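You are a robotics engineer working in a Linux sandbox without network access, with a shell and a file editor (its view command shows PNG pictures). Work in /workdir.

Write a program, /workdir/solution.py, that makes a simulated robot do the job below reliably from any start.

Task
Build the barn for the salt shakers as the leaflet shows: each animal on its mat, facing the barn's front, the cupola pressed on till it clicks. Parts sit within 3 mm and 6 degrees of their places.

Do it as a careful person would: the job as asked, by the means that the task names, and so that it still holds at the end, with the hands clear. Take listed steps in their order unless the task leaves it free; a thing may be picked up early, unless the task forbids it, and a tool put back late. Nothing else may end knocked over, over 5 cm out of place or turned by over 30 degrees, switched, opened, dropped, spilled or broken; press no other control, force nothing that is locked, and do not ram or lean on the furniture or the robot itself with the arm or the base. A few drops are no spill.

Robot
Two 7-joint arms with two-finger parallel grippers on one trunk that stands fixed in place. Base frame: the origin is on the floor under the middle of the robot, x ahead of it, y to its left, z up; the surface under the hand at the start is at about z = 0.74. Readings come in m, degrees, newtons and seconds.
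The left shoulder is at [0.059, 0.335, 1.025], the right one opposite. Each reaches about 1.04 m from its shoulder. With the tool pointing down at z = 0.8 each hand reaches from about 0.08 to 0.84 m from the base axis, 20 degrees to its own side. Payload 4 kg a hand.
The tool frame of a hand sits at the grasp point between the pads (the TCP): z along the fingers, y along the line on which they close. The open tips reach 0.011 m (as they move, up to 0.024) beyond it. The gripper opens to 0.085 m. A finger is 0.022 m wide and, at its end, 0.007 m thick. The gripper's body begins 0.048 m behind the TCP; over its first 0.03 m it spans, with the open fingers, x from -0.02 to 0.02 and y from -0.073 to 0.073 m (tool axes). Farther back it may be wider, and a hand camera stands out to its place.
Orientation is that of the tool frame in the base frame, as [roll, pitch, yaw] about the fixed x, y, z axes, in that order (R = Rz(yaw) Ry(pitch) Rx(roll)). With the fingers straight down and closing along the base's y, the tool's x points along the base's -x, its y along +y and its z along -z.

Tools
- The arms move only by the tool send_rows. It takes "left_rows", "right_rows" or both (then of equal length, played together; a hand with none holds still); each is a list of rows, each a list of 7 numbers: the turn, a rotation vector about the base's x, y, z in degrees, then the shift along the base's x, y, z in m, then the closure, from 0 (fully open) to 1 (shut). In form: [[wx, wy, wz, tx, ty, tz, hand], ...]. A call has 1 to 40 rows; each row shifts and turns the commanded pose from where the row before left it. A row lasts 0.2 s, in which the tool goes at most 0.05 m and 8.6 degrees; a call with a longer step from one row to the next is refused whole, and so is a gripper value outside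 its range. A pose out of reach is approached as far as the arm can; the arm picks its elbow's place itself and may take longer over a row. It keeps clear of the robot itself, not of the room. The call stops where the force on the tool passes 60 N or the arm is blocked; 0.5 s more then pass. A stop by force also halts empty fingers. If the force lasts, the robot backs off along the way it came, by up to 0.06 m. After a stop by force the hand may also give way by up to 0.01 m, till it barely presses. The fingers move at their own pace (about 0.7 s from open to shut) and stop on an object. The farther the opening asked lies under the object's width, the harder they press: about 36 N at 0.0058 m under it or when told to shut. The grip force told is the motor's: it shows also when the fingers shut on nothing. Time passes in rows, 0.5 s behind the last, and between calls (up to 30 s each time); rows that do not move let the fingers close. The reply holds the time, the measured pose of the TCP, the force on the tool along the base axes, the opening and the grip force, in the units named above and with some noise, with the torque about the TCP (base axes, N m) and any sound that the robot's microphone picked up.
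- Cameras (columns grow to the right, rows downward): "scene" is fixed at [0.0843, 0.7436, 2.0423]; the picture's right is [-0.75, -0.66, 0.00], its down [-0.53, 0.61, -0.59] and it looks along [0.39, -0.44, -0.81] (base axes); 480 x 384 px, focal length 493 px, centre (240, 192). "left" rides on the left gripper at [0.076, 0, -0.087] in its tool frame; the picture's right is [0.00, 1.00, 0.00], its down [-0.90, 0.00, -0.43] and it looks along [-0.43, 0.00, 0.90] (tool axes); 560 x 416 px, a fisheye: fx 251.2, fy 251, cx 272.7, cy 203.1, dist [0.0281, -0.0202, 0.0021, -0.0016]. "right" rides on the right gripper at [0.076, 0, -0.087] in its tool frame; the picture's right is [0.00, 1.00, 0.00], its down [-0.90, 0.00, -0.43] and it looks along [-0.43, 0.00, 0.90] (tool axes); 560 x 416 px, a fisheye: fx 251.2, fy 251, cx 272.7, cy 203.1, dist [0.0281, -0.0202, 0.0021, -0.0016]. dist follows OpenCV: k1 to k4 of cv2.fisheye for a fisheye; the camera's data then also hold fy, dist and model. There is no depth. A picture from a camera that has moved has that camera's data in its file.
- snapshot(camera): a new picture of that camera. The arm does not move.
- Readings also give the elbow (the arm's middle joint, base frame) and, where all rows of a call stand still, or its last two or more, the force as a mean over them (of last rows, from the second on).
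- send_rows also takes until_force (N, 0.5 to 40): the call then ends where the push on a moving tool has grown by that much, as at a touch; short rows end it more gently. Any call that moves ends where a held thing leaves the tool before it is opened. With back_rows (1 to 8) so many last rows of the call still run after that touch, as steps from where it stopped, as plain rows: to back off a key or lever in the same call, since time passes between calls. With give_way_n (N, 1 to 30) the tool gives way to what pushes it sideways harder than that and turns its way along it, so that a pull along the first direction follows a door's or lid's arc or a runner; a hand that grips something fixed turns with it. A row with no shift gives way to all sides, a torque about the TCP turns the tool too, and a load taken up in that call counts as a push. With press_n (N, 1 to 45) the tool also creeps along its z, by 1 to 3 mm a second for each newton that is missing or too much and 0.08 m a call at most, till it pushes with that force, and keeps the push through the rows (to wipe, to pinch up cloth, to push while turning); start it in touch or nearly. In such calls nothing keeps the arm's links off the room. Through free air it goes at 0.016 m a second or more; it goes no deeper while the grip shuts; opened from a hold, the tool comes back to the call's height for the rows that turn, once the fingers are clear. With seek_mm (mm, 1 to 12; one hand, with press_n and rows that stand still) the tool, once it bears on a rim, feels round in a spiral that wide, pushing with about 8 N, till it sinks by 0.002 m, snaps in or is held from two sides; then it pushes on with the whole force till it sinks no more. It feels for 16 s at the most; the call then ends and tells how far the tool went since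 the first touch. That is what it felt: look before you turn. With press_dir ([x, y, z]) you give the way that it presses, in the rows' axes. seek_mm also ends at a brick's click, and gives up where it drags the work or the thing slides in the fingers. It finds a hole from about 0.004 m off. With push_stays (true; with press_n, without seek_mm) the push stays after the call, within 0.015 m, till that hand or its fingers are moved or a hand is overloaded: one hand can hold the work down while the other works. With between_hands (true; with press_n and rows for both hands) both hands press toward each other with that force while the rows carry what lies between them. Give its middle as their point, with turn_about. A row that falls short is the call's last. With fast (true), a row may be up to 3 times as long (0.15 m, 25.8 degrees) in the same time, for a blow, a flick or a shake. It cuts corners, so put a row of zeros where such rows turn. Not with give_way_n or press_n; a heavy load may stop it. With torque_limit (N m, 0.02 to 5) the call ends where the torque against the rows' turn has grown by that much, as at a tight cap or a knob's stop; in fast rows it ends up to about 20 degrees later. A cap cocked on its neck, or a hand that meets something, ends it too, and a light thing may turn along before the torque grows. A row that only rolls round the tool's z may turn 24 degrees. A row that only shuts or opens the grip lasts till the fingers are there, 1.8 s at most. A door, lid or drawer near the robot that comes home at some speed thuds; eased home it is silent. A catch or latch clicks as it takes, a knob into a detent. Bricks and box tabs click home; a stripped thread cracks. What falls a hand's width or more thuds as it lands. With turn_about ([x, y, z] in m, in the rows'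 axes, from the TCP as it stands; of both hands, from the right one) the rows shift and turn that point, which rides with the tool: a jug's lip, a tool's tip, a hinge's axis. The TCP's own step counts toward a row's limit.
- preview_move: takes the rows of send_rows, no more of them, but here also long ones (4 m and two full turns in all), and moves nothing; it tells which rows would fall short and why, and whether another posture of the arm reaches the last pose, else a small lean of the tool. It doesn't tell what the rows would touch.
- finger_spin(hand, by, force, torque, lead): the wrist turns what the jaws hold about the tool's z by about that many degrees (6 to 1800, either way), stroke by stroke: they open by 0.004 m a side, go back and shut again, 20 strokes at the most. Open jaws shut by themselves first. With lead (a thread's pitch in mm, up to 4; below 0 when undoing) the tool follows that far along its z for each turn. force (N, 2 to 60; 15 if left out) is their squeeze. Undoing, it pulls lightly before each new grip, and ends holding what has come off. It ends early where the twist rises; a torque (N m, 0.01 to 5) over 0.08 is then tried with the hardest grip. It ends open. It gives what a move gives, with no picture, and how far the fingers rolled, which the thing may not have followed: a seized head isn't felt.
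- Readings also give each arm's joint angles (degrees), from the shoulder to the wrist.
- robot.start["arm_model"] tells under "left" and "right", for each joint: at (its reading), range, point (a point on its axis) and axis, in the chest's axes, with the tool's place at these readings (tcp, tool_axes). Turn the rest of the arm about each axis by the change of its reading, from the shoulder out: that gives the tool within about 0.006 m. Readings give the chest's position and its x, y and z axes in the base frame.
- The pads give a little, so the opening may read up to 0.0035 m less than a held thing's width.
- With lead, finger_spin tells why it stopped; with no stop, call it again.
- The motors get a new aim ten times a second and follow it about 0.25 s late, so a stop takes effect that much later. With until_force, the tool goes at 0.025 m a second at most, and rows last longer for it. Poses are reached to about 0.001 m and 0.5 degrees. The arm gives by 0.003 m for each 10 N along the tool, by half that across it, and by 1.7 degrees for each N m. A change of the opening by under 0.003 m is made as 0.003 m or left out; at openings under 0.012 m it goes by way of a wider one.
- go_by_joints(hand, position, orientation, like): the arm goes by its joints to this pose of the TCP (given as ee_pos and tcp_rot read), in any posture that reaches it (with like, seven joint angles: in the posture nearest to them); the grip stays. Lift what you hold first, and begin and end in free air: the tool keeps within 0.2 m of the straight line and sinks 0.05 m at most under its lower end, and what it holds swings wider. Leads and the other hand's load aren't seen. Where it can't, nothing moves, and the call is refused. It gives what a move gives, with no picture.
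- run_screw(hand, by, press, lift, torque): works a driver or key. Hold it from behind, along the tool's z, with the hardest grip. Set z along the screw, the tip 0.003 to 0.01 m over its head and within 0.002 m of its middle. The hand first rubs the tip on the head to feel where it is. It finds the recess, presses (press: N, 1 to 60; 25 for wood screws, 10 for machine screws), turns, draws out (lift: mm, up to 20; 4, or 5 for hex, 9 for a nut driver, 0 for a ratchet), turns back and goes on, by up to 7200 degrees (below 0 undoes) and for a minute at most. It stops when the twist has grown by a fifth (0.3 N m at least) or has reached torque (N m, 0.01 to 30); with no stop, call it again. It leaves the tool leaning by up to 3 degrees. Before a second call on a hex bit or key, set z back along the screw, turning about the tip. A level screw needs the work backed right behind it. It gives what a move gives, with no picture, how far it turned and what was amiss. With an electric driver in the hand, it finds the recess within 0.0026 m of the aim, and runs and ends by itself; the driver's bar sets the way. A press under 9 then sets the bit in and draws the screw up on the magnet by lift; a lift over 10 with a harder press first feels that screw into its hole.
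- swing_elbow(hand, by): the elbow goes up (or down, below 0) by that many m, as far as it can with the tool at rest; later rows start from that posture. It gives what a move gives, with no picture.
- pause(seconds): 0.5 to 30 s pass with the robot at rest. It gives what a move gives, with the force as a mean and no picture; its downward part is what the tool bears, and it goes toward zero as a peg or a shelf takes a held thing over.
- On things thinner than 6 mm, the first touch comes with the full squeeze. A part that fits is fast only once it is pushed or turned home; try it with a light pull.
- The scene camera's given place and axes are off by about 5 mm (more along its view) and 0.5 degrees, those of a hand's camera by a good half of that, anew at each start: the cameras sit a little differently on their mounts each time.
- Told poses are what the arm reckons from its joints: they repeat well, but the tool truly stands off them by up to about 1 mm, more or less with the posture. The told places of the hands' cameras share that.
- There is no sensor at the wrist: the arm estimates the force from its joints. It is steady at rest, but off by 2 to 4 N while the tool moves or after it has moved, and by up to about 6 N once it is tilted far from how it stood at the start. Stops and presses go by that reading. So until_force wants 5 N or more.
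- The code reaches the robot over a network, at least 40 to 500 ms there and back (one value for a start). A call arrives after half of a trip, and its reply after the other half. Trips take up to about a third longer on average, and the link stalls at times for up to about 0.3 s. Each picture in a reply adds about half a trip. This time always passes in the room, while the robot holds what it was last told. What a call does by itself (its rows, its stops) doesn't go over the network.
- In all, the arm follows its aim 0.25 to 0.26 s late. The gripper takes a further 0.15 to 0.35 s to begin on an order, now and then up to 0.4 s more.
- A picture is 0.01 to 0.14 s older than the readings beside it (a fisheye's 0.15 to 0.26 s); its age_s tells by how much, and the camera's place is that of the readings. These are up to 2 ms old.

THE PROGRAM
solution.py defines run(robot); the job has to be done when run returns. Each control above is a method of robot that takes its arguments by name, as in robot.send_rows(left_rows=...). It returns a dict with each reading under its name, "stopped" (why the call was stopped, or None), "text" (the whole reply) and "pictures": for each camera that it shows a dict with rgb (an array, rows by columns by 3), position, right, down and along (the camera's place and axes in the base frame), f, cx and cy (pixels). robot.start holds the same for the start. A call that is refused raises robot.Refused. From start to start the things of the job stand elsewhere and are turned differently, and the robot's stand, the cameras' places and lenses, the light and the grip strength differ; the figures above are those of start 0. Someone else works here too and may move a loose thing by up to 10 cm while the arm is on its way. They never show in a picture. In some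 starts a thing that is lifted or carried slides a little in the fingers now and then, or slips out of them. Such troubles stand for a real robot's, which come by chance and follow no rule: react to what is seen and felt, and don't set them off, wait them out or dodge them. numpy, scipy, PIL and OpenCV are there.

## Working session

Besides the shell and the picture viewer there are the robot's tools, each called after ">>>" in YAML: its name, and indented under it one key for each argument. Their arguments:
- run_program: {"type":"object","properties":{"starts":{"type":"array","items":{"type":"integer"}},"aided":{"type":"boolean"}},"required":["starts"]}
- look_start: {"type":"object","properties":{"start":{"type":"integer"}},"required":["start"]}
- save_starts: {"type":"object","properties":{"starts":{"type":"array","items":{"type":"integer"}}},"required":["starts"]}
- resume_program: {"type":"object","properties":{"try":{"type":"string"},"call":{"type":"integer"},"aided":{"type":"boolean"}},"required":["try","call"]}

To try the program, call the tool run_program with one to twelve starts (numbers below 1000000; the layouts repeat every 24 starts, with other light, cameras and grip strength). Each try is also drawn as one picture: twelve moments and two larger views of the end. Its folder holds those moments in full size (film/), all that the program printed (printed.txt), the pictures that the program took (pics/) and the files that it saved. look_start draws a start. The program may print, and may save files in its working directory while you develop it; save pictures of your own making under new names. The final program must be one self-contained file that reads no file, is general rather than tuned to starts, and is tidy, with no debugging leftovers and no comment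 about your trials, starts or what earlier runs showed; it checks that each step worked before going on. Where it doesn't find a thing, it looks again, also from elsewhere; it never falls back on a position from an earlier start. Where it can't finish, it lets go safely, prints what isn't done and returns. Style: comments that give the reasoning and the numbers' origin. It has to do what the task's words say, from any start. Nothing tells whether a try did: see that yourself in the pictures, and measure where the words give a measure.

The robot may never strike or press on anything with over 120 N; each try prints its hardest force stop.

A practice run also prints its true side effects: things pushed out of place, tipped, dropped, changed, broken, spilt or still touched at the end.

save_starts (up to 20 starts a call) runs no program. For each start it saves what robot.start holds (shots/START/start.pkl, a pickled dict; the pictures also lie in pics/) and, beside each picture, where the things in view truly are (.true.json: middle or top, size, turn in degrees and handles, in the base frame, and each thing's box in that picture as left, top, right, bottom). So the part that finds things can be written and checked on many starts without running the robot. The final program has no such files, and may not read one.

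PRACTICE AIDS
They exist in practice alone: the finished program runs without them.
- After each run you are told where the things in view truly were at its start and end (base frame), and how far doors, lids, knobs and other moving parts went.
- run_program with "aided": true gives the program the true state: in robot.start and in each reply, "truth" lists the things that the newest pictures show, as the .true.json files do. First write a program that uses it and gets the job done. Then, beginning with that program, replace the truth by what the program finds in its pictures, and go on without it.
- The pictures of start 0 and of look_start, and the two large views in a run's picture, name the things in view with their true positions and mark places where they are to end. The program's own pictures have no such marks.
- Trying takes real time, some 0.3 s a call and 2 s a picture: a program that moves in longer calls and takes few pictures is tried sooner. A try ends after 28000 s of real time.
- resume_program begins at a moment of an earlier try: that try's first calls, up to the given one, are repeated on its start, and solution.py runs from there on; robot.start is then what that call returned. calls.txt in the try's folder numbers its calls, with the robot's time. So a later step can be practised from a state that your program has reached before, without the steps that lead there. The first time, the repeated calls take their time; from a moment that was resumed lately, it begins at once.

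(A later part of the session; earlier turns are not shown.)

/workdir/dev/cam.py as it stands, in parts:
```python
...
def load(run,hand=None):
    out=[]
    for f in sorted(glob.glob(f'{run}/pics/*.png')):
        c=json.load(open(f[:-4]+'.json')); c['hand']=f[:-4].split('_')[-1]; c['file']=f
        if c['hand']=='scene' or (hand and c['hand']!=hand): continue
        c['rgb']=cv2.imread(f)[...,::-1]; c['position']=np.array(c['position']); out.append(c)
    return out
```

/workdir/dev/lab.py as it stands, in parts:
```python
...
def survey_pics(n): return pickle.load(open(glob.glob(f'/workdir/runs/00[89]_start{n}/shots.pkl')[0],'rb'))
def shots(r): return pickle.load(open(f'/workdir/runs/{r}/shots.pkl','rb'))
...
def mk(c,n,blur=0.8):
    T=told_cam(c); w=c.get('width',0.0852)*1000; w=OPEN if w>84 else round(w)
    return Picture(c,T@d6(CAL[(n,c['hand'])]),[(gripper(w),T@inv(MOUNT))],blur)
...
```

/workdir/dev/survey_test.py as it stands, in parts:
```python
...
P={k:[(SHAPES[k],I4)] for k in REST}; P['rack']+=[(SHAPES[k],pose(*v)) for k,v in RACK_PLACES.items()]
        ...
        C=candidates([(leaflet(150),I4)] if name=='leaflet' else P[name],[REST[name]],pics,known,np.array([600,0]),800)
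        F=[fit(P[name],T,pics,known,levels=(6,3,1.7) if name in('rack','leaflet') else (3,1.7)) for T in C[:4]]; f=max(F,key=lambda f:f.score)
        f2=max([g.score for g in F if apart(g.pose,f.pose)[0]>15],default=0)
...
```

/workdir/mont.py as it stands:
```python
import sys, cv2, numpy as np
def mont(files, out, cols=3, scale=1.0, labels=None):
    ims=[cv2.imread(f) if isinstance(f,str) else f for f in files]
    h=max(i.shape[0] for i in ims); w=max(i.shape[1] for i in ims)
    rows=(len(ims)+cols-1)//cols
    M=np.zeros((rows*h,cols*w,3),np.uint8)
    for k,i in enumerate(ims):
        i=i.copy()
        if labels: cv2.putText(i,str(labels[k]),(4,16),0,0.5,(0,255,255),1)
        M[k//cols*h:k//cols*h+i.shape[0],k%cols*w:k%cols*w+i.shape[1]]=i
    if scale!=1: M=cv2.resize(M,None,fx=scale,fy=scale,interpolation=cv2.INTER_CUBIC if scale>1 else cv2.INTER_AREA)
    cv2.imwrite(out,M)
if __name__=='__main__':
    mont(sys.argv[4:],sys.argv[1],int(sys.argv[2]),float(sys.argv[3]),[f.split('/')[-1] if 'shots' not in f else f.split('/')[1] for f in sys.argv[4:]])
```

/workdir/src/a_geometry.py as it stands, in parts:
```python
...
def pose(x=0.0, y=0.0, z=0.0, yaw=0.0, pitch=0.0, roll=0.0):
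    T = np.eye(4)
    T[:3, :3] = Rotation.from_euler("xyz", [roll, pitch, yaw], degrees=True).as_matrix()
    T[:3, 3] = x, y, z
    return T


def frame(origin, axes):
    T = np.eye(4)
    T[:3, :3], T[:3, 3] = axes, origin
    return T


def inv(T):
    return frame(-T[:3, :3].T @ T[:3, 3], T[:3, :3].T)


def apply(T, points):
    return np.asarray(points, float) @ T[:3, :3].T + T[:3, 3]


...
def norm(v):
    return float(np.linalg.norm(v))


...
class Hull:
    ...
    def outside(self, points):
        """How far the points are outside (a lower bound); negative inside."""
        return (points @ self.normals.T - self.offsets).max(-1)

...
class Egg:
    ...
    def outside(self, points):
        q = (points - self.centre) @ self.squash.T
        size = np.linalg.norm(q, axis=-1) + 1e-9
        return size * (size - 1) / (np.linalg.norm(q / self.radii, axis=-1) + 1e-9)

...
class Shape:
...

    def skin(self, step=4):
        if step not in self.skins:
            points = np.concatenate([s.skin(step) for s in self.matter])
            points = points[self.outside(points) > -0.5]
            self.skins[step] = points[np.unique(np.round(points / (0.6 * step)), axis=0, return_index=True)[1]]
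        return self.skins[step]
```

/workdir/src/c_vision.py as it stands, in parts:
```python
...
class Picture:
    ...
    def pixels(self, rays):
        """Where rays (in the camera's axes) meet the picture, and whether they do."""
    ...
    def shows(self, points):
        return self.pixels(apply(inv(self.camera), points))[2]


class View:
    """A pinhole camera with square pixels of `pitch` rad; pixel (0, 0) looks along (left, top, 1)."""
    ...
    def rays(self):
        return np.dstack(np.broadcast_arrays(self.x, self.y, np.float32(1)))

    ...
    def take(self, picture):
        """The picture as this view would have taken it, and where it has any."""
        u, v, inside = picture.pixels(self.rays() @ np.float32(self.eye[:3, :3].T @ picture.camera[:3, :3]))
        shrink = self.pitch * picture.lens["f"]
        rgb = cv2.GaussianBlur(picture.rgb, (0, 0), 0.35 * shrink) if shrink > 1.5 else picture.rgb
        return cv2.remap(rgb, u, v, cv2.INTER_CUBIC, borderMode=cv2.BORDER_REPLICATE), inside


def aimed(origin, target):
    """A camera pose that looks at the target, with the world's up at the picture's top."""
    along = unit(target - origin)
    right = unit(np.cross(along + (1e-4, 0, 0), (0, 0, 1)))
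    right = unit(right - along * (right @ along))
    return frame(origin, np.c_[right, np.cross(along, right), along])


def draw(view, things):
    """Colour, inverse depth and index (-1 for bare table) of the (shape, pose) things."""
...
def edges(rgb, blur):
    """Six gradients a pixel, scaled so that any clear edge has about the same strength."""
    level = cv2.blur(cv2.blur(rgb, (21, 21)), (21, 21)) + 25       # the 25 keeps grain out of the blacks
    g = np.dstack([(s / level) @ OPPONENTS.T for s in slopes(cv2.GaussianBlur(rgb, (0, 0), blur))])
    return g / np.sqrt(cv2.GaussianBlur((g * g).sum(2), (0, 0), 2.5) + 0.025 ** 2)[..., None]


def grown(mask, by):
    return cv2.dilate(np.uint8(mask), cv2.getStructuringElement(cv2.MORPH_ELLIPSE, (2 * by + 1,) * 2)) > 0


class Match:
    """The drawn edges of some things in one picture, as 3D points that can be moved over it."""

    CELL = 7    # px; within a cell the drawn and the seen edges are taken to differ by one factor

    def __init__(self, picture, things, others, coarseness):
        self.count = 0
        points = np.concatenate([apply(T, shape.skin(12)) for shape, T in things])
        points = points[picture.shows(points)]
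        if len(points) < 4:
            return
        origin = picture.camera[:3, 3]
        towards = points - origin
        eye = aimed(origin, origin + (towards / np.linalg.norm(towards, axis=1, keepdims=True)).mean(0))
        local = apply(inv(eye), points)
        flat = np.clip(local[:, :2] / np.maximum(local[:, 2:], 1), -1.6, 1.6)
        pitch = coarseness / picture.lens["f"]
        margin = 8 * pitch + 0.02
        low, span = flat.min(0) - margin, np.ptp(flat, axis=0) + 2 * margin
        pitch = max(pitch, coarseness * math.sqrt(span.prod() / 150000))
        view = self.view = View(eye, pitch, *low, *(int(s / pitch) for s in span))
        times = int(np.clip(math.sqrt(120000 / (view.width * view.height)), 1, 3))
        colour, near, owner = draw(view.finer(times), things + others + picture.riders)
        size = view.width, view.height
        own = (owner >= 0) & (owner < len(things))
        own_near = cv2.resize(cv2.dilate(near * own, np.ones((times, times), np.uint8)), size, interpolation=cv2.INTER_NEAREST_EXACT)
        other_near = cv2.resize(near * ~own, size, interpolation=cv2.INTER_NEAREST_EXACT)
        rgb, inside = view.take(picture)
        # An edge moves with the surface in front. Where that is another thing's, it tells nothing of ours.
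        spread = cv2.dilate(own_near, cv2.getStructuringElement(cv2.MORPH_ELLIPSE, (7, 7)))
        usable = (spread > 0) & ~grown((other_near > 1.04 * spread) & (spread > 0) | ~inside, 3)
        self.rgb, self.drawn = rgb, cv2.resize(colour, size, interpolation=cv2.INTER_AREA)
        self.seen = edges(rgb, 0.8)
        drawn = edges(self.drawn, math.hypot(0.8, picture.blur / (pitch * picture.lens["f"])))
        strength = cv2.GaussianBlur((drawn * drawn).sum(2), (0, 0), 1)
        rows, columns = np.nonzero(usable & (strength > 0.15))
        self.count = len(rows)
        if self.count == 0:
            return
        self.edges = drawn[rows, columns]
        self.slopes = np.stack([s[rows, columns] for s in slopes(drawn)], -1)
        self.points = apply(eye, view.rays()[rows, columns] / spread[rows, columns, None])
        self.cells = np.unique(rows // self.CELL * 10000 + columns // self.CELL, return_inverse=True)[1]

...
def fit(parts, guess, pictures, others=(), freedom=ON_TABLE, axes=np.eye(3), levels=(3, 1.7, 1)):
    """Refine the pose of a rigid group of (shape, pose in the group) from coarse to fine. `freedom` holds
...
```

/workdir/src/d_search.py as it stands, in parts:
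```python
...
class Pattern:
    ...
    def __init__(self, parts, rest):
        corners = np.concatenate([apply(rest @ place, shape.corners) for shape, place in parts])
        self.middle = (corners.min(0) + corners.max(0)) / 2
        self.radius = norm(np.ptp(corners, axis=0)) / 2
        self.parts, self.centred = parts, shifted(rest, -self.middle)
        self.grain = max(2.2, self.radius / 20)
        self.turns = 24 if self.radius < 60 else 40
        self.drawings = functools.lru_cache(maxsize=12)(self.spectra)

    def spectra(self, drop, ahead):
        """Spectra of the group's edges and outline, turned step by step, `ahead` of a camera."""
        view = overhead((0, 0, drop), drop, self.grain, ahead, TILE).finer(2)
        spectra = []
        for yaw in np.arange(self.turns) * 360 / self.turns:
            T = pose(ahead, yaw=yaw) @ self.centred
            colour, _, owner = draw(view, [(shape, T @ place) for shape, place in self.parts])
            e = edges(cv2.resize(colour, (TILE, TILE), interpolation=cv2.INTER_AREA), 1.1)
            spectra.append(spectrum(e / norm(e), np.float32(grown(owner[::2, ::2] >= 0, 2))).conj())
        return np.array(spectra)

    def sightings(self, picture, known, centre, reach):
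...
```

```bash
cd /workdir && python - <<'EOF'
s=open('src/d_search.py').read()
s=s.replace('''        self.drawings = functools.lru_cache(maxsize=12)(self.spectra)

    def spectra(self, drop, ahead):
        """Spectra of the group's edges and outline, turned step by step, `ahead` of a camera."""
''','''        self.drawn = {}

    def drawings(self, drop, ahead):
        """Spectra of the group's edges and outline, turned step by step, `ahead` of a camera."""
        if (drop, ahead) in self.drawn:
            return self.drawn[drop, ahead]
''').replace('''        return np.array(spectra)
''','''        return self.drawn.setdefault((drop, ahead), np.complex64(spectra))
''')
s+='''

def presence(things, pictures, others):
    """How well (-1 to 1) the things account for what the others leave unexplained where they stand."""
    sums = np.zeros(3)
    for picture in pictures:
        view = framing(picture, things, 1.5)
        if view is None:
            continue
        rgb, inside = view.take(picture)
        (without, _, hider), (colour, _, owner) = (draw(view, picture.riders + others + more) for more in ([], things))
        seen, without, drawn = edges(rgb, 0.8), edges(without, 1.1), edges(colour, 1.1)
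        change = ((drawn - without) ** 2).sum(2) > 0.05
        change &= ~grown(~inside | (owner >= 0) & (owner < len(picture.riders)), 2)
        seen, drawn = (seen - 0.8 * without)[change], (drawn - without)[change]
        sums += (seen * drawn).sum(), (seen * seen).sum(), (drawn * drawn).sum()
    # The 25 is the strength of a few mm of edge: a scrap that happens to fit proves nothing.
    return sums[0] / math.sqrt((sums[1] + 25) * (sums[2] + 25))


def gap(things, others, step=4):
    """The least distance from the things' surfaces to the others, up to 50 mm; below 0 where they overlap."""
    least = 50.0
    for shape, T in things:
        for other, U in others:
            relative = inv(U) @ T
            if norm(apply(relative, shape.middle) - other.middle) < shape.radius + other.radius + least:
                least = min(least, other.nearest(apply(relative, shape.skin(step)), least))
    return least
'''
open('src/d_search.py','w').write(s)
s=open('src/a_geometry.py').read()
s=s.replace('''    def skin(self, step=4):
        if step not in self.skins:''','''    def nearest(self, points, limit):
        """The least distance of any of the points, if that is under the limit."""
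        points = points[np.all((points > self.low - max(limit, 0)) & (points < self.high + max(limit, 0)), axis=1)]
        return self.outside(points).min() if len(points) else limit

    def skin(self, step=4):
        if step not in self.skins:''')
open('src/a_geometry.py','w').write(s)
s=open('src/c_vision.py').read()
a=s.index('        points = np.concatenate([apply(T, shape.skin(12))'); b=s.index('        times = int(np.clip(')
s=s[:a]+'''        view = self.view = framing(picture, things, coarseness)
        if view is None:
            return
'''+s[b:]
s=s.replace('picture.blur / (pitch * picture','picture.blur / (view.pitch * picture').replace('self.points = apply(eye, view.rays()','self.points = apply(view.eye, view.rays()')
s=s.replace('''class Match:
''','''def framing(picture, things, coarseness):
    """A view that holds what a picture shows of some things, or None. Coarseness 1 keeps the picture's detail."""
    points = np.concatenate([apply(T, shape.skin(12)) for shape, T in things])
    points = points[picture.shows(points)]
    if len(points) < 4:
        return None
    origin = picture.camera[:3, 3]
    towards = points - origin
    eye = aimed(origin, origin + (towards / np.linalg.norm(towards, axis=1, keepdims=True)).mean(0))
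    local = apply(inv(eye), points)
    flat = np.clip(local[:, :2] / np.maximum(local[:, 2:], 1), -1.6, 1.6)
    pitch = coarseness / picture.lens["f"]
    margin = 8 * pitch + 0.02
    low, span = flat.min(0) - margin, np.ptp(flat, axis=0) + 2 * margin
    pitch = max(pitch, coarseness * math.sqrt(span.prod() / 150000))
    return View(eye, pitch, *low, *(int(s / pitch) for s in span))


class Match:
''')
open('src/c_vision.py','w').write(s)
s=open('dev/survey_test.py').read()
s=s.replace('''        F=[fit(P[name],T,pics,known,levels=(6,3,1.7) if name in('rack','leaflet') else (3,1.7)) for T in C[:4]]; f=max(F,key=lambda f:f.score)''',
'''        th=lambda T:[(s,T@q) for s,q in P[name]]
        C=list(itertools.islice((T for T in C if gap(th(T),known,8)>-8),4))
        F=[fit(P[name],T,pics,known,levels=(6,3,1.7) if name in('rack','leaflet') else (3,1.7)) for T in C]
        for f in F: f.score=presence(th(f.pose),pics,known) if gap(th(f.pose),known,8)>-3 else 0
        f=max(F,key=lambda f:f.score)''')
open('dev/survey_test.py','w').write(s)
EOF
(python dev/survey_test.py 0 2 4 6 8 10 12 14 16 18 20 22 > v/f1.log 2>&1 &  python dev/survey_test.py 1 3 5 7 9 11 13 15 17 19 21 23 > v/f2.log 2>&1; wait) & sleep 200; cat v/f1.log v/f2.log; ps aux | grep survey_t | head -3
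```

```text
0 47s rack 0:0.88|0.39; base 0:0.90|0.44 e1/0; loft 0:0.85|0.40 e0/0; roof 0:0.67|0.12 e2/-1; leaflet 3:0.49|0.19; owl 0:0.80|0.45; hen 0:0.85|0.46; pig 0:0.77|0.00 e1/2; cupola 1:0.92|0.57; rabbit 0:0.78|0.61; cow 0:0.67|0.00 e1/-0; vane 0:0.77|0.45 e0/1
2 48s rack 1:0.85|0.17; base 0:0.92|0.53 e2/0; loft 2:0.83|0.40 e3/-0; roof 0:0.78|0.29 e2/-0; leaflet 3:0.66|0.49; owl 0:0.85|0.56; hen 0:0.86|0.40; pig 0:0.73|0.35 e2/-1; cupola 1:0.87|0.00; rabbit 0:0.76|0.33 e2/0; cow 0:0.66|0.00 e1/-1; vane 3:0.41|0.39 e282/-13
4 44s rack 1:0.87|0.36; base 0:0.91|0.58 e1/-0; loft 0:0.86|0.44 e1/-0; roof 0:0.74|0.27 e1/-0; leaflet 3:0.34|0.32; owl 0:0.85|0.60; hen 0:0.88|0.45; pig 0:0.74|0.35 e1/-0; cupola 0:0.91|0.63; rabbit 0:0.82|0.21; cow 0:0.67|0.42 e3/-3; vane 0:0.77|0.52 e0/2
6 45s rack 1:0.86|0.20; base 0:0.91|0.62 e1/-0; loft 0:0.84|0.39 e1/1; roof 2:0.61|0.00 e3/-0; leaflet 0:0.67|0.18; owl 0:0.88|0.51; hen 0:0.87|0.00; pig 0:0.74|0.29 e0/-3; cupola 0:0.86|0.56; rabbit 0:0.79|0.36; cow 0:0.71|0.00 e1/-3; vane 0:0.87|0.60 e0/1
1 47s rack 0:0.84|0.20; base 0:0.92|0.56 e1/0; loft 0:0.85|0.42 e0/-0; roof 0:0.63|0.26 e1/-0; leaflet 2:0.45|0.24; owl 0:0.85|0.52; hen 0:0.88|0.47; pig 0:0.79|0.24 e0/1; cupola 0:0.91|0.51; rabbit 0:0.77|0.18; cow 0:0.73|0.35 e2/1; vane 0:0.77|0.48 e1/1
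3 46s rack 0:0.84|0.38; base 0:0.90|0.58 e0/0; loft 0:0.84|0.41 e1/0; roof 0:0.72|0.00 e1/-1; leaflet 1:0.17|0.14; owl 0:0.82|0.39; hen 0:0.82|0.42; pig 0:0.76|0.00 e1/-0; cupola 0:0.90|0.38; rabbit 0:0.77|0.00; cow 0:0.62|0.42 e1/-3; vane 0:0.78|0.49 e2/0
5 44s rack 0:0.89|0.17; base 0:0.91|0.56 e2/-0; loft 0:0.85|0.41 e1/0; roof 0:0.69|0.26 e1/-0; leaflet 3:0.71|0.20; owl 0:0.88|0.61; hen 0:0.89|0.47; pig 0:0.82|0.39 e1/-1; cupola 0:0.92|0.56; rabbit 0:0.83|0.47; cow 0:0.74|0.00 e1/-1; vane 0:0.89|0.63 e1/1
7 45s rack 3:0.88|0.38; base 0:0.91|0.60 e1/1; loft 0:0.84|0.48 e2/1; roof 2:0.78|0.00 e0/-0; leaflet 0:0.69|0.22; owl 0:0.80|0.44; hen 0:0.87|0.44; pig 0:0.79|0.00 e1/-0; cupola 2:0.92|0.51; rabbit 0:0.81|0.29; cow 0:0.70|0.00 e1/-0; vane 0:0.76|0.47 e2/2
agent     3482  0.0  0.0   4320  2648 ?        S    18:08   0:00 grep survey_t
```

```bash
cd /workdir && cat > t2.py <<'EOF'
exec(open('dev/lab.py').read())
st=pickle.load(open('shots/0/start.pkl','rb')); print({k:v for k,v in st.items() if k not in('pictures','arm_model','text')})
for h in ('left','right'):
    m=st['arm_model'][h]
    print(h,m)
print(st['text'][:1500])
EOF
python t2.py; head -30 runs/006_start15/calls.txt
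```

```text
{'stopped': None, 'time': 0.0, 'left_ee_pos': [0.4856, 0.2432, 1.0264], 'left_tcp_rot': [180.0, 0.0, -179.8], 'left_ft_force': [0.0, 0.0, 0.0], 'left_ft_torque': [0.0, 0.0, 0.0], 'left_width': 0.0853, 'left_finger_force': 0.1, 'left_joint angles': [-9.1, 21.1, -29.3, 87.1, 10.5, 74.6, 158.4], 'left_elbow': [0.206, 0.3601, 1.4178], 'right_ee_pos': [0.5234, -0.1452, 0.9866], 'right_tcp_rot': [180.0, 0.0, -180.0], 'right_ft_force': [0.0, 0.0, 0.0], 'right_ft_torque': [0.0, 0.0, 0.0], 'right_width': 0.0853, 'right_finger_force': 0.1, 'right_joint angles': [3.5, 31.9, -30.6, 79.1, 16.2, 73.4, 145.2], 'right_elbow': [0.279, -0.323, 1.3839], 'chest position': [-0.0001, 0.0002, 1.0248], 'chest axes': [[1.0, 0.0, 0.0], [0.0, 1.0, 0.0], [0.0, 0.0, 1.0]]}
left {'at': [-9.1, 21.13, -29.29, 87.07, 10.54, 74.6, 158.45], 'range': [[-175.0, 175.0], [-126.0, 126.0], [-175.0, 175.0], [2.0, 145.0], [-175.0, 175.0], [-117.0, 117.0], [-175.0, 175.0]], 'point': [[0.06, 0.33, -0.1284], [0.0592, 0.3353, 0.0], [0.133, 0.3536, 0.1962], [0.2059, 0.3597, 0.3936], [0.391, 0.2805, 0.3392], [0.4861, 0.2432, 0.311], [0.4859, 0.2431, 0.1435]], 'axis': [[0.0, 0.0, -1.0], [-0.1582, 0.9874, 0.0], [0.356, 0.057, 0.9327], [0.3126, 0.9334, -0.1764], [0.8977, -0.351, -0.2663], [0.3642, 0.9313, 0.0], [-0.0008, 0.0003, -1.0]], 'slides': [False, False, False, False, False, False, False], 'tcp': [0.4858, 0.2431, 0.0015], 'tool_axes': [[-1.0, -0.0034, 0.0008], [-0.0034, 1.0, 0.0003], [-0.0008, 0.0003, -1.0]]}
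right {'at': [3.45, 31.86, -30.57, 79.06, 16.25, 73.42, 145.18], 'range': [[-175.0, 175.0], [-126.0, 126.0], [-175.0, 175.0], [2.0, 145.0], [-175.0, 175.0], [-117.0, 117.0], [-175.0, 175.0]], 'point': [[0.06, -0.33, -0.1284], [0.0603, -0.3354, 0.0], [0.1715, -0.335, 0.1787], [0.2793, -0.323, 0.3591], [0.4402, -0.2036, 0.3014], [0.5234, -0.1454, 0.2712], [0.5233, -0.1452, 0.1037]], 'axis': [[0.0, 0.0, 1.0], [-0.0602, 0.9982, 0.0], [-0.5269, -0.0318, -0.8494], [-0.483, 0.8334, 0.2684], [-0.7866, -0.5477, 0.285], [-0.5713, 0.8207, 0.0003], [-0.0002, -0.0004, 1.0]], 'slides': [False, False, False, False, False, False, False], 'tcp': [0.5234, -0.1451, -0.0383], 'tool_axes': [[-1.0, -0.0004, -0.0002], [-0.0004, 1.0, 0.0004], [0.0002, 0.0004, -1.0]]}
time: 0.0
left_ee_pos: [0.4856, 0.2432, 1.0264]
left_tcp_rot: [180.0, 0.0, -179.8]
left_ft_force: [0.0, 0.0, 0.0]
left_ft_torque: [0.0, 0.0, 0.0]
left_width: 0.0853
left_finger_force: 0.1
left_joint angles: [-9.1, 21.1, -29.3, 87.1, 10.5, 74.6, 158.4]
left_elbow: [0.206, 0.3601, 1.4178]
right_ee_pos: [0.5234, -0.1452, 0.9866]
right_tcp_rot: [180.0, 0.0, -180.0]
right_ft_force: [0.0, 0.0, 0.0]
right_ft_torque: [0.0, 0.0, 0.0]
right_width: 0.0853
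right_finger_force: 0.1
right_joint angles: [3.5, 31.9, -30.6, 79.1, 16.2, 73.4, 145.2]
right_elbow: [0.279, -0.323, 1.3839]
chest position: [-0.0001, 0.0002, 1.0248]
chest axes: [[1.0, 0.0, 0.0], [0.0, 1.0, 0.0], [0.0, 0.0, 1.0]]
1 1.8 s send_rows
2 3.6 s send_rows
3 4.7 s pause
4 5.9 s pause
5 7.0 s pause
6 9.3 s send_rows
7 10.5 s pause
8 11.6 s pause
9 12.8 s pause
10 13.6 s send_rows
11 14.7 s pause
12 15.9 s pause
13 17.0 s pause
14 17.8 s send_rows
15 18.9 s pause
16 20.1 s pause
17 21.2 s pause
18 21.4 s snapshot
19 23.5 s send_rows
20 23.6 s snapshot
21 25.1 s send_rows
22 26.8 s send_rows
23 28.0 s send_rows
24 30.1 s send_rows
25 30.2 s snapshot
26 31.6 s send_rows
27 32.7 s send_rows
28 34.3 s send_rows
29 35.7 s send_rows
30 37.3 s send_rows
```

```bash
cd /workdir && cat > t2.py <<'EOF'
exec(open('dev/lab.py').read())
for n in range(0,24,2):
    st=pickle.load(open(f'shots/{n}/start.pkl','rb')); print(n,*[np.round(st[h+k]*np.array(m)).astype(int) for h in('left','right') for k,m in(('_ee_pos',1000),('_tcp_rot',1),('_joint angles',1))],st['chest position'])
for n in (0,5):
  for c in survey_pics(n): print(c['tag'],np.round(c['pose'][0]*1000),c['q'])
for c in shots('006_start15')[:22]+shots('006_start15')[50:]: 
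    R=c['pose'][1]; print(np.round(c['pose'][0]*1000),np.round(Rotation.from_matrix(R@DOWN[:3,:3].T).as_euler('xyz',degrees=True)),c.get('q'))
EOF
python t2.py
```

```text
0 [ 486  243 1026] [ 180    0 -180] [ -9  21 -29  87  10  75 158] [ 523 -145  987] [ 180    0 -180] [  4  32 -31  79  16  73 145] [-0.0001, 0.0002, 1.0248]
2 [ 532  114 1029] [-180    0 -180] [  7  33 -32  69  17  82 143] [ 416 -197 1091] [180   0 180] [-29  22 -72  86  21  86 138] [-0.0001, -0.0001, 1.0248]
4 [ 449   99 1081] [180   0 180] [ 15  21 -24  76   8  85 142] [ 492 -230  998] [-180    0  180] [-22  31 -55  89  26  74 144] [0.0001, 0.0001, 1.0248]
6 [ 430  162 1057] [-180    0  180] [ -5  18 -40  88  12  79 144] [ 403 -220 1088] [ 180    0 -180] [-37  20 -75  90  19  85 142] [0.0001, -0.0001, 1.025]
8 [ 453  299 1059] [ 180    0 -180] [-44  27 -73  89  26  83 149] [ 516 -170 1018] [ 180    0 -180] [ -6  31 -42  78  20  79 144] [-0.0002, -0.0001, 1.025]
10 [ 526  136 1022] [ 180    0 -180] [  1  33 -39  73  20  81 142] [ 479 -258 1078] [-180    0  180] [-33  31 -73  81  30  89 142] [-0.0, -0.0001, 1.0249]
12 [ 483  249 1023] [-180    0 -180] [ -7  20 -25  88   9  73 161] [ 510 -186 1009] [-180    0 -180] [-12  32 -50  81  25  78 141] [0.0, 0.0001, 1.0249]
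14 [ 442  126 1038] [180   0 180] [  7  20 -30  86  10  77 142] [ 473 -269 1033] [180   0 180] [-38  37 -81  89  37  85 136] [-0.0001, 0.0, 1.0247]
16 [532 332 982] [ 180    0 -180] [  29   30   46   87  -22   72 -160] [ 503 -206  993] [180   0 180] [-15  31 -49  86  24  74 143] [0.0, 0.0, 1.0249]
18 [ 528  131 1032] [-180    0 -180] [  0  34 -42  71  22  83 140] [ 490 -318 1016] [ 180    0 -180] [-38  31 -64  89  28  78 152] [0.0001, 0.0, 1.0246]
20 [ 440  133 1043] [ 180    0 -180] [  6  20 -29  86  10  77 143] [ 532 -332  982] [-180    0 -180] [-36  39 -63  85  35  78 150] [0.0, 0.0001, 1.0247]
22 [ 428  168 1085] [ 180    0 -180] [-13  19 -52  84  15  84 142] [ 464 -283 1013] [-180    0  180] [-41  40 -84  93  40  84 134] [-0.0, 0.0001, 1.025]
L0 [ 500.  360. 1040.] [-22.7, 21.2, -27.2, 84.0, 9.7, 77.2, 174.8]
R0 [ 500. -360. 1040.] [-25.3, 21.8, -31.0, 84.0, 11.3, 77.4, 173.6]
R1 [ 680. -330. 1050.] [-14.6, 35.4, -29.1, 62.4, 19.3, 71.0, 168.5]
R2 [ 660.  -30. 1050.] [20.7, 41.1, -25.0, 52.5, 29.2, 74.1, 138.1]
R3 [ 500.  -29. 1040.] [19.7, 34.5, -28.7, 63.8, 16.0, 85.4, 134.6]
L1 [ 640.  280. 1070.] [-9.3, 29.5, -26.7, 67.8, 17.0, 71.4, 163.6]
L2 [ 520.  120. 1040.] [8.0, 30.5, -29.2, 70.5, 14.5, 82.4, 144.2]
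leaf [ 650.  308. 1000.] [7.0, 18.7, 1.9, 112.0, 52.7, 7.7, 120.5]
leaf [ 643.  408. 1000.] [-28.9, 20.3, -24.5, 111.9, 47.7, 6.2, 139.6]
L0 [ 500.  360. 1040.] [-35.5, 25.7, -48.4, 83.6, 19.3, 79.2, 166.3]
R0 [ 500. -360. 1040.] [-45.8, 37.3, -75.7, 83.3, 36.0, 86.8, 151.1]
R1 [ 680. -330. 1050.] [-27.3, 46.8, -67.8, 61.2, 49.5, 81.8, 152.6]
R2 [ 659.  -30. 1050.] [10.6, 48.4, -57.7, 52.1, 55.5, 83.1, 127.1]
R3 [ 500.  -30. 1040.] [6.4, 44.6, -65.1, 63.4, 39.7, 93.0, 119.4]
L1 [ 639.  280. 1069.] [-18.0, 33.1, -44.8, 67.8, 28.7, 73.9, 156.1]
L2 [ 519.  120. 1040.] [0.3, 34.0, -45.2, 70.3, 23.6, 84.6, 137.6]
leaf [ 721.  260. 1000.] [-2.6, 29.1, -20.3, 96.8, 64.7, 23.3, 109.7]
leaf [ 712.  359. 1000.] [-19.1, 27.9, -25.2, 100.1, 60.3, 16.2, 123.0]
[ 380. -107.  871.] [ -0.  -0. -90.] [10.4, 28.9, -33.8, 111.0, 21.6, 46.7, 34.1]
[565. -45. 880.] [ -0.  -0. -90.] [14.5, 48.8, -30.8, 69.4, 24.5, 68.4, 44.5]
[ 564. -108.  838.] [ -0.  -0. -90.] [7.2, 48.5, -30.8, 79.7, 26.5, 59.2, 47.0]
[554. -51. 850.] [  -0.   -0. -150.] [21.2, 46.5, -15.2, 75.2, 12.6, 60.0, -8.2]
[554. -38. 850.] [ -0.   0. 150.] [30.7, 45.7, 0.5, 74.7, -0.5, 59.3, -60.1]
[564. -33. 850.] [-0.  0. 90.] [38.0, 47.5, 14.7, 72.0, -12.1, 61.8, -112.3]
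[561. -52. 854.] [ -0. -42.  60.] [-15.4, 47.2, -44.4, 112.4, -67.6, -0.1, -62.3]
[572. -53. 852.] [ -0. -25. -50.] [28.5, 50.3, -24.6, 76.0, 48.0, 68.2, 61.6]
[561. -43. 854.] [  0. -45. -10.] [38.7, 41.8, -14.2, 108.9, 91.0, 45.6, 44.7]
[577. -40. 848.] [ -0. -20.  20.] [1.9, 50.0, -51.3, 94.0, 65.2, 46.7, 119.6]
[ 371. -171.  868.] [ -0.   0. -90.] [-3.3, 26.4, -40.2, 118.4, 24.5, 43.6, 38.2]
[565. -44. 878.] [ -0.  -0. -90.] [12.6, 49.9, -35.1, 69.7, 28.1, 68.8, 42.3]
[ 565. -107.  836.] [ -0.   0. -90.] [4.9, 50.1, -35.8, 79.5, 31.0, 60.4, 44.1]
[554. -50. 847.] [  -0.   -0. -150.] [18.8, 47.5, -20.2, 75.1, 16.7, 60.5, -11.0]
[554. -38. 847.] [ -0.  -0. 150.] [28.1, 46.3, -4.3, 74.3, 3.4, 59.5, -62.8]
[564. -32. 848.] [ 0.  0. 90.] [35.6, 47.7, 10.2, 71.2, -8.5, 61.9, -114.5]
[561. -51. 852.] [  0. -42.  60.] [-15.3, 47.6, -44.3, 112.2, -54.4, 0.2, -75.0]
[571. -54. 854.] [ -0. -25. -50.] [25.7, 51.6, -30.7, 75.7, 52.1, 71.3, 58.8]
[560. -45. 856.] [ -0. -45. -10.] [32.6, 43.7, -24.2, 108.4, 92.9, 53.0, 45.1]
[576. -41. 850.] [  0. -20.  20.] [-0.4, 52.1, -56.3, 94.2, 69.0, 50.0, 117.2]
[ 374. -247.  870.] [ -0.   0. -90.] [-23.0, 26.5, -49.8, 122.1, 29.1, 44.2, 44.5]
[564. -45. 880.] [ -0.   0. -90.] [10.1, 51.2, -41.0, 69.7, 32.7, 70.6, 39.1]
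[445.  86. 870.] [  0.   0. -84.] [24.3, 52.6, -47.4, 73.7, 38.5, 69.7, 22.5]
[565. -45. 880.] [ -0.   0. -84.] [7.6, 53.6, -48.0, 69.5, 38.6, 72.7, 41.6]
[ 564. -108.  838.] [  0.   0. -90.] [0.2, 53.1, -46.2, 79.7, 40.0, 64.0, 38.1]
[554. -51. 849.] [  -0.   -0. -150.] [12.8, 49.7, -32.2, 75.1, 26.9, 62.8, -17.5]
[554. -39. 850.] [  0.  -0. 150.] [21.3, 47.4, -17.3, 73.9, 14.3, 60.9, -69.9]
[565. -33. 849.] [-0. -0. 90.] [28.9, 47.4, -2.5, 71.5, 1.7, 60.9, -121.0]
[561. -52. 854.] [ -0. -42.  61.] [-15.7, 47.5, -44.7, 112.3, -31.7, 0.0, -97.4]
[572. -53. 852.] [ -0. -25. -49.] [20.1, 55.6, -43.8, 75.7, 62.2, 77.5, 54.7]
[561. -44. 853.] [ -0. -45. -10.] [23.3, 48.3, -38.7, 108.3, 98.1, 62.7, 46.1]
[577. -40. 847.] [ -0. -20.  21.] [-3.2, 57.1, -64.4, 93.8, 75.5, 56.6, 115.2]
```

```bash
cd /workdir && sleep 240; tail -n 8 v/f1.log v/f2.log | sed 's/ e[0-9]\/-*[0-3]//g'
```

```text
==> v/f1.log <==
8 46s rack 0:0.87|0.40; base 0:0.91|0.00; loft 1:0.86|0.48; roof 1:0.71|0.00; leaflet 0:0.20|0.19; owl 0:0.83|0.47; hen 0:0.87|0.50; pig 0:0.80|0.00; cupola 2:0.92|0.41; rabbit 0:0.75|0.49; cow 0:0.74|0.29; vane 0:0.75|0.39
10 44s rack 0:0.88|0.07; base 0:0.92|0.57; loft 0:0.87|0.47; roof 0:0.73|0.24; leaflet 3:0.71|0.17; owl 0:0.86|0.57; hen 0:0.86|0.49; pig 0:0.80|0.36; cupola 0:0.90|0.53; rabbit 0:0.80|0.35; cow 0:0.72|0.00; vane 0:0.64|0.30
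12 45s rack 0:0.87|0.17; base 0:0.91|0.56; loft 0:0.84|0.42; roof 1:0.73|0.11; leaflet 3:0.50|0.24; owl 0:0.83|0.55; hen 0:0.87|0.47; pig 0:0.75|0.00 e1/4; cupola 2:0.92|0.53; rabbit 0:0.76|0.58; cow 0:0.67|0.00; vane 0:0.60|0.46 e3/4
14 45s rack 1:0.87|0.19; base 0:0.91|0.55; loft 0:0.85|0.42; roof 1:0.76|0.21; leaflet 1:0.69|0.49; owl 0:0.81|0.47; hen 0:0.88|0.45; pig 0:0.74|0.40; cupola 0:0.85|0.48; rabbit 0:0.76|0.24; cow 0:0.64|0.00; vane 0:0.73|0.47
16 44s rack 0:0.84|0.15; base 0:0.84|0.40; loft 0:0.84|0.36; roof 0:0.79|0.32; leaflet 1:0.28|0.09; owl 0:0.82|0.57; hen 1:0.83|0.00; pig 0:0.75|0.34; cupola 0:0.88|0.62; rabbit 1:0.61|0.45; cow 0:0.65|0.00; vane 0:0.84|0.57
18 47s rack 0:0.86|0.15; base 0:0.92|0.59; loft 0:0.83|0.42; roof 1:0.81|0.23; leaflet 1:0.69|0.52; owl 0:0.84|0.00; hen 0:0.84|0.46; pig 0:0.77|0.41; cupola 0:0.90|0.58; rabbit 0:0.79|0.38; cow 0:0.70|0.00; vane 0:0.49|0.41
20 46s rack 1:0.87|0.15; base 0:0.92|0.62; loft 0:0.85|0.38; roof 2:0.79|0.00; leaflet 1:0.68|0.20; owl 0:0.86|0.55; hen 0:0.87|0.48; pig 0:0.76|0.00; cupola 1:0.91|0.53; rabbit 0:0.69|0.28; cow 0:0.68|0.31; vane 0:0.86|0.58
22 46s rack 0:0.85|0.34; base 0:0.91|0.00; loft 2:0.81|0.39; roof 1:0.65|0.34; leaflet 2:0.66|0.13; owl 0:0.73|0.48; hen 0:0.86|0.24; pig 0:0.78|0.00; cupola 0:0.90|0.61; rabbit 0:0.78|0.00; cow 0:0.71|0.21; vane 0:0.83|0.37

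==> v/f2.log <==
9 47s rack 0:0.89|0.06; base 0:0.91|0.61; loft 1:0.85|0.36; roof 3:0.67|0.32; leaflet 0:0.70|0.51; owl 1:0.86|0.49; hen 0:0.83|0.37; pig 0:0.75|0.39; cupola 1:0.93|0.50; rabbit 0:0.78|0.47; cow 0:0.64|0.36 e2/-5; vane 0:0.86|0.58
11 44s rack 1:0.89|0.14; base 0:0.91|0.63; loft 0:0.83|0.47; roof 0:0.79|0.00; leaflet 1:0.67|0.23; owl 0:0.87|0.49; hen 0:0.86|0.00; pig 0:0.76|0.45; cupola 0:0.92|0.38; rabbit 0:0.74|0.28; cow 0:0.75|0.48; vane 0:0.64|0.44
13 44s rack 0:0.87|0.20; base 0:0.92|0.64; loft 0:0.84|0.37; roof 3:0.74|0.00; leaflet 2:0.66|0.12; owl 0:0.85|0.57; hen 0:0.85|0.00; pig 0:0.77|0.00; cupola 2:0.90|0.54; rabbit 0:0.81|0.57; cow 0:0.69|0.56; vane 0:0.83|0.57
15 44s rack 1:0.83|0.17; base 0:0.88|0.56; loft 0:0.84|0.43; roof 0:0.77|0.25; leaflet 3:0.64|0.07; owl 0:0.68|0.45; hen 0:0.87|0.34; pig 0:0.65|0.41; cupola 1:0.89|0.49; rabbit 1:0.66|0.49; cow 0:0.73|0.00; vane 0:0.81|0.43
17 46s rack 0:0.86|0.17; base 0:0.91|0.65; loft 0:0.84|0.42; roof 1:0.69|0.08; leaflet 0:0.66|0.53; owl 0:0.84|0.50; hen 0:0.84|0.45; pig 0:0.74|0.41; cupola 1:0.91|0.00; rabbit 0:0.80|0.30; cow 0:0.68|0.28; vane 0:0.80|0.50
19 46s rack 0:0.88|0.45; base 0:0.92|0.57; loft 1:0.85|0.40; roof 3:0.70|0.12; leaflet 0:0.70|0.09; owl 0:0.87|0.52; hen 0:0.87|0.42; pig 0:0.79|0.40; cupola 0:0.93|0.58; rabbit 0:0.81|0.00; cow 0:0.72|0.27; vane 0:0.81|0.51
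21 45s rack 0:0.80|0.14; base 1:0.91|0.65; loft 0:0.85|0.34; roof 0:0.78|0.34; leaflet 1:0.65|0.13; owl 0:0.79|0.37; hen 0:0.82|0.42; pig 0:0.71|0.00; cupola 1:0.89|0.54; rabbit 0:0.71|0.00; cow 0:0.64|0.00 e1/6; vane 0:0.74|0.53
23 46s rack 0:0.88|0.41; base 0:0.92|0.51; loft 1:0.84|0.38; roof 1:0.74|0.26; leaflet 1:0.68|0.48; owl 0:0.87|0.52; hen 0:0.86|0.43; pig 0:0.77|0.00; cupola 0:0.91|0.43; rabbit 0:0.83|0.39; cow 0:0.66|0.15; vane 0:0.82|0.50
```

```bash
cd /workdir
cat >> dev/lab.py <<'EOF'
def layout(n):
    o=pickle.load(open(f'/workdir/dev/layouts/{n}.pkl','rb'))
    if n==2: o['vane']=pose(721,290,746.2,-114)@pose(0,8,roll=100)
    if n in(3,4,8,16): del o['leaflet']
    for k,v in RACK_PLACES.items(): o[k]=o['rack']@pose(*v)
    return o
def topmap(o,res=4,extra=()):
    H=20000; v=View(frame((650,0,740+H),np.array([[0,-1,0],[-1,0,0],[0,0,-1.]])),res/H,-700/H,-450/H,int(1400/res),int(900/res))
    im=np.uint8(np.clip(draw(v,[(SHAPES[k],T) for k,T in o.items()]+list(extra))[0][...,::-1],0,255)).copy()
    px=lambda x,y:(int((700-y)/res),int((1100-x)/res))
    for s in(1,-1): cv2.circle(im,px(59,335*s),int(720/res),(255,0,0),1)
    for x in range(300,1100,100): cv2.line(im,px(x,10),px(x,-10),(0,0,0),1+(x==500))
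    return im
EOF
cat > t2.py <<'EOF'
exec(open('dev/lab.py').read())
mont([topmap(layout(n),3.6) for n in range(24)],'v/a.png',4,1,list(range(24)))
EOF
python t2.py
```

```text
(no output)
```

View /workdir/v/a.png

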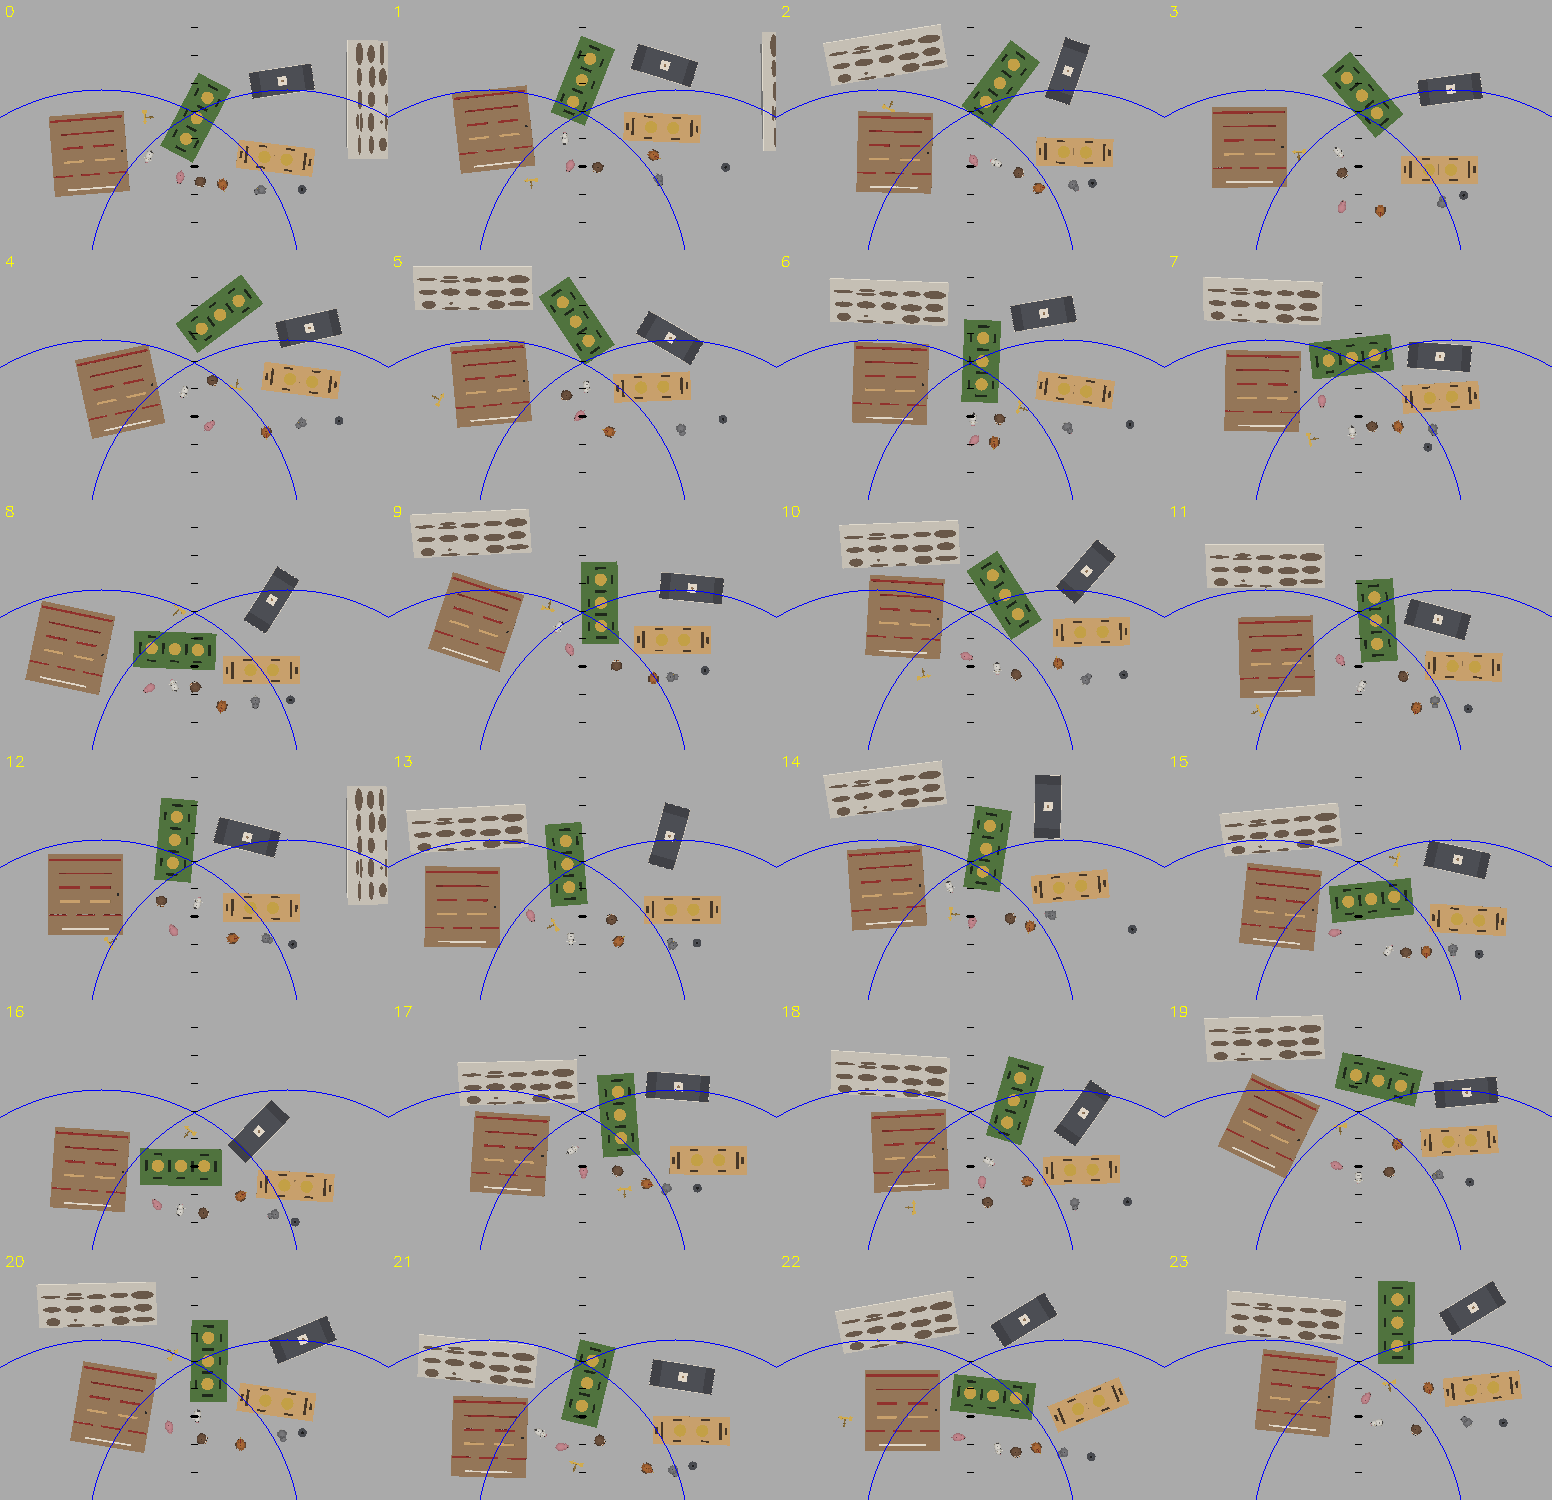

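```bash
cd /workdir && cat >> dev/lab.py <<'EOF'
def mosaic(pics,res=4,z=740):
    X,Y=np.meshgrid(1250-res*np.arange(int(1150/res)),850-res*np.arange(int(1700/res)),indexing='ij'); P=np.dstack([X,Y,0*X+z]); out=np.zeros((*X.shape,3),np.float32); best=np.full(X.shape,1e9)
    for p in pics:
        L=apply(inv(p.camera),P); u,v,ins=p.pixels(L); d=np.linalg.norm(L,axis=2)+400*((v>225)&(abs(u-273)>40)|(v>330)); m=ins&(d<best)
        out[m]=cv2.remap(p.rgb,u,v,cv2.INTER_LINEAR)[m]; best[m]=d[m]
    im=np.uint8(np.clip(out[...,::-1],0,255)).copy()
    for x in range(200,1300,100):
        for y in range(-800,900,100): cv2.circle(im,(int((850-y)/res),int((1250-x)/res)),1+(x==500 or y==0),(255,255,0),-1)
    return im
EOF
cat > t2.py <<'EOF'
exec(open('dev/lab.py').read())
N=(0,1,3,4,8,10,12,16,19)
mont([mosaic([mk(c,n) for c in survey_pics(n)[:7]],3.3) for n in N],'v/a.png',3,1,N)
EOF
python t2.py
```

```text
(no output)
```

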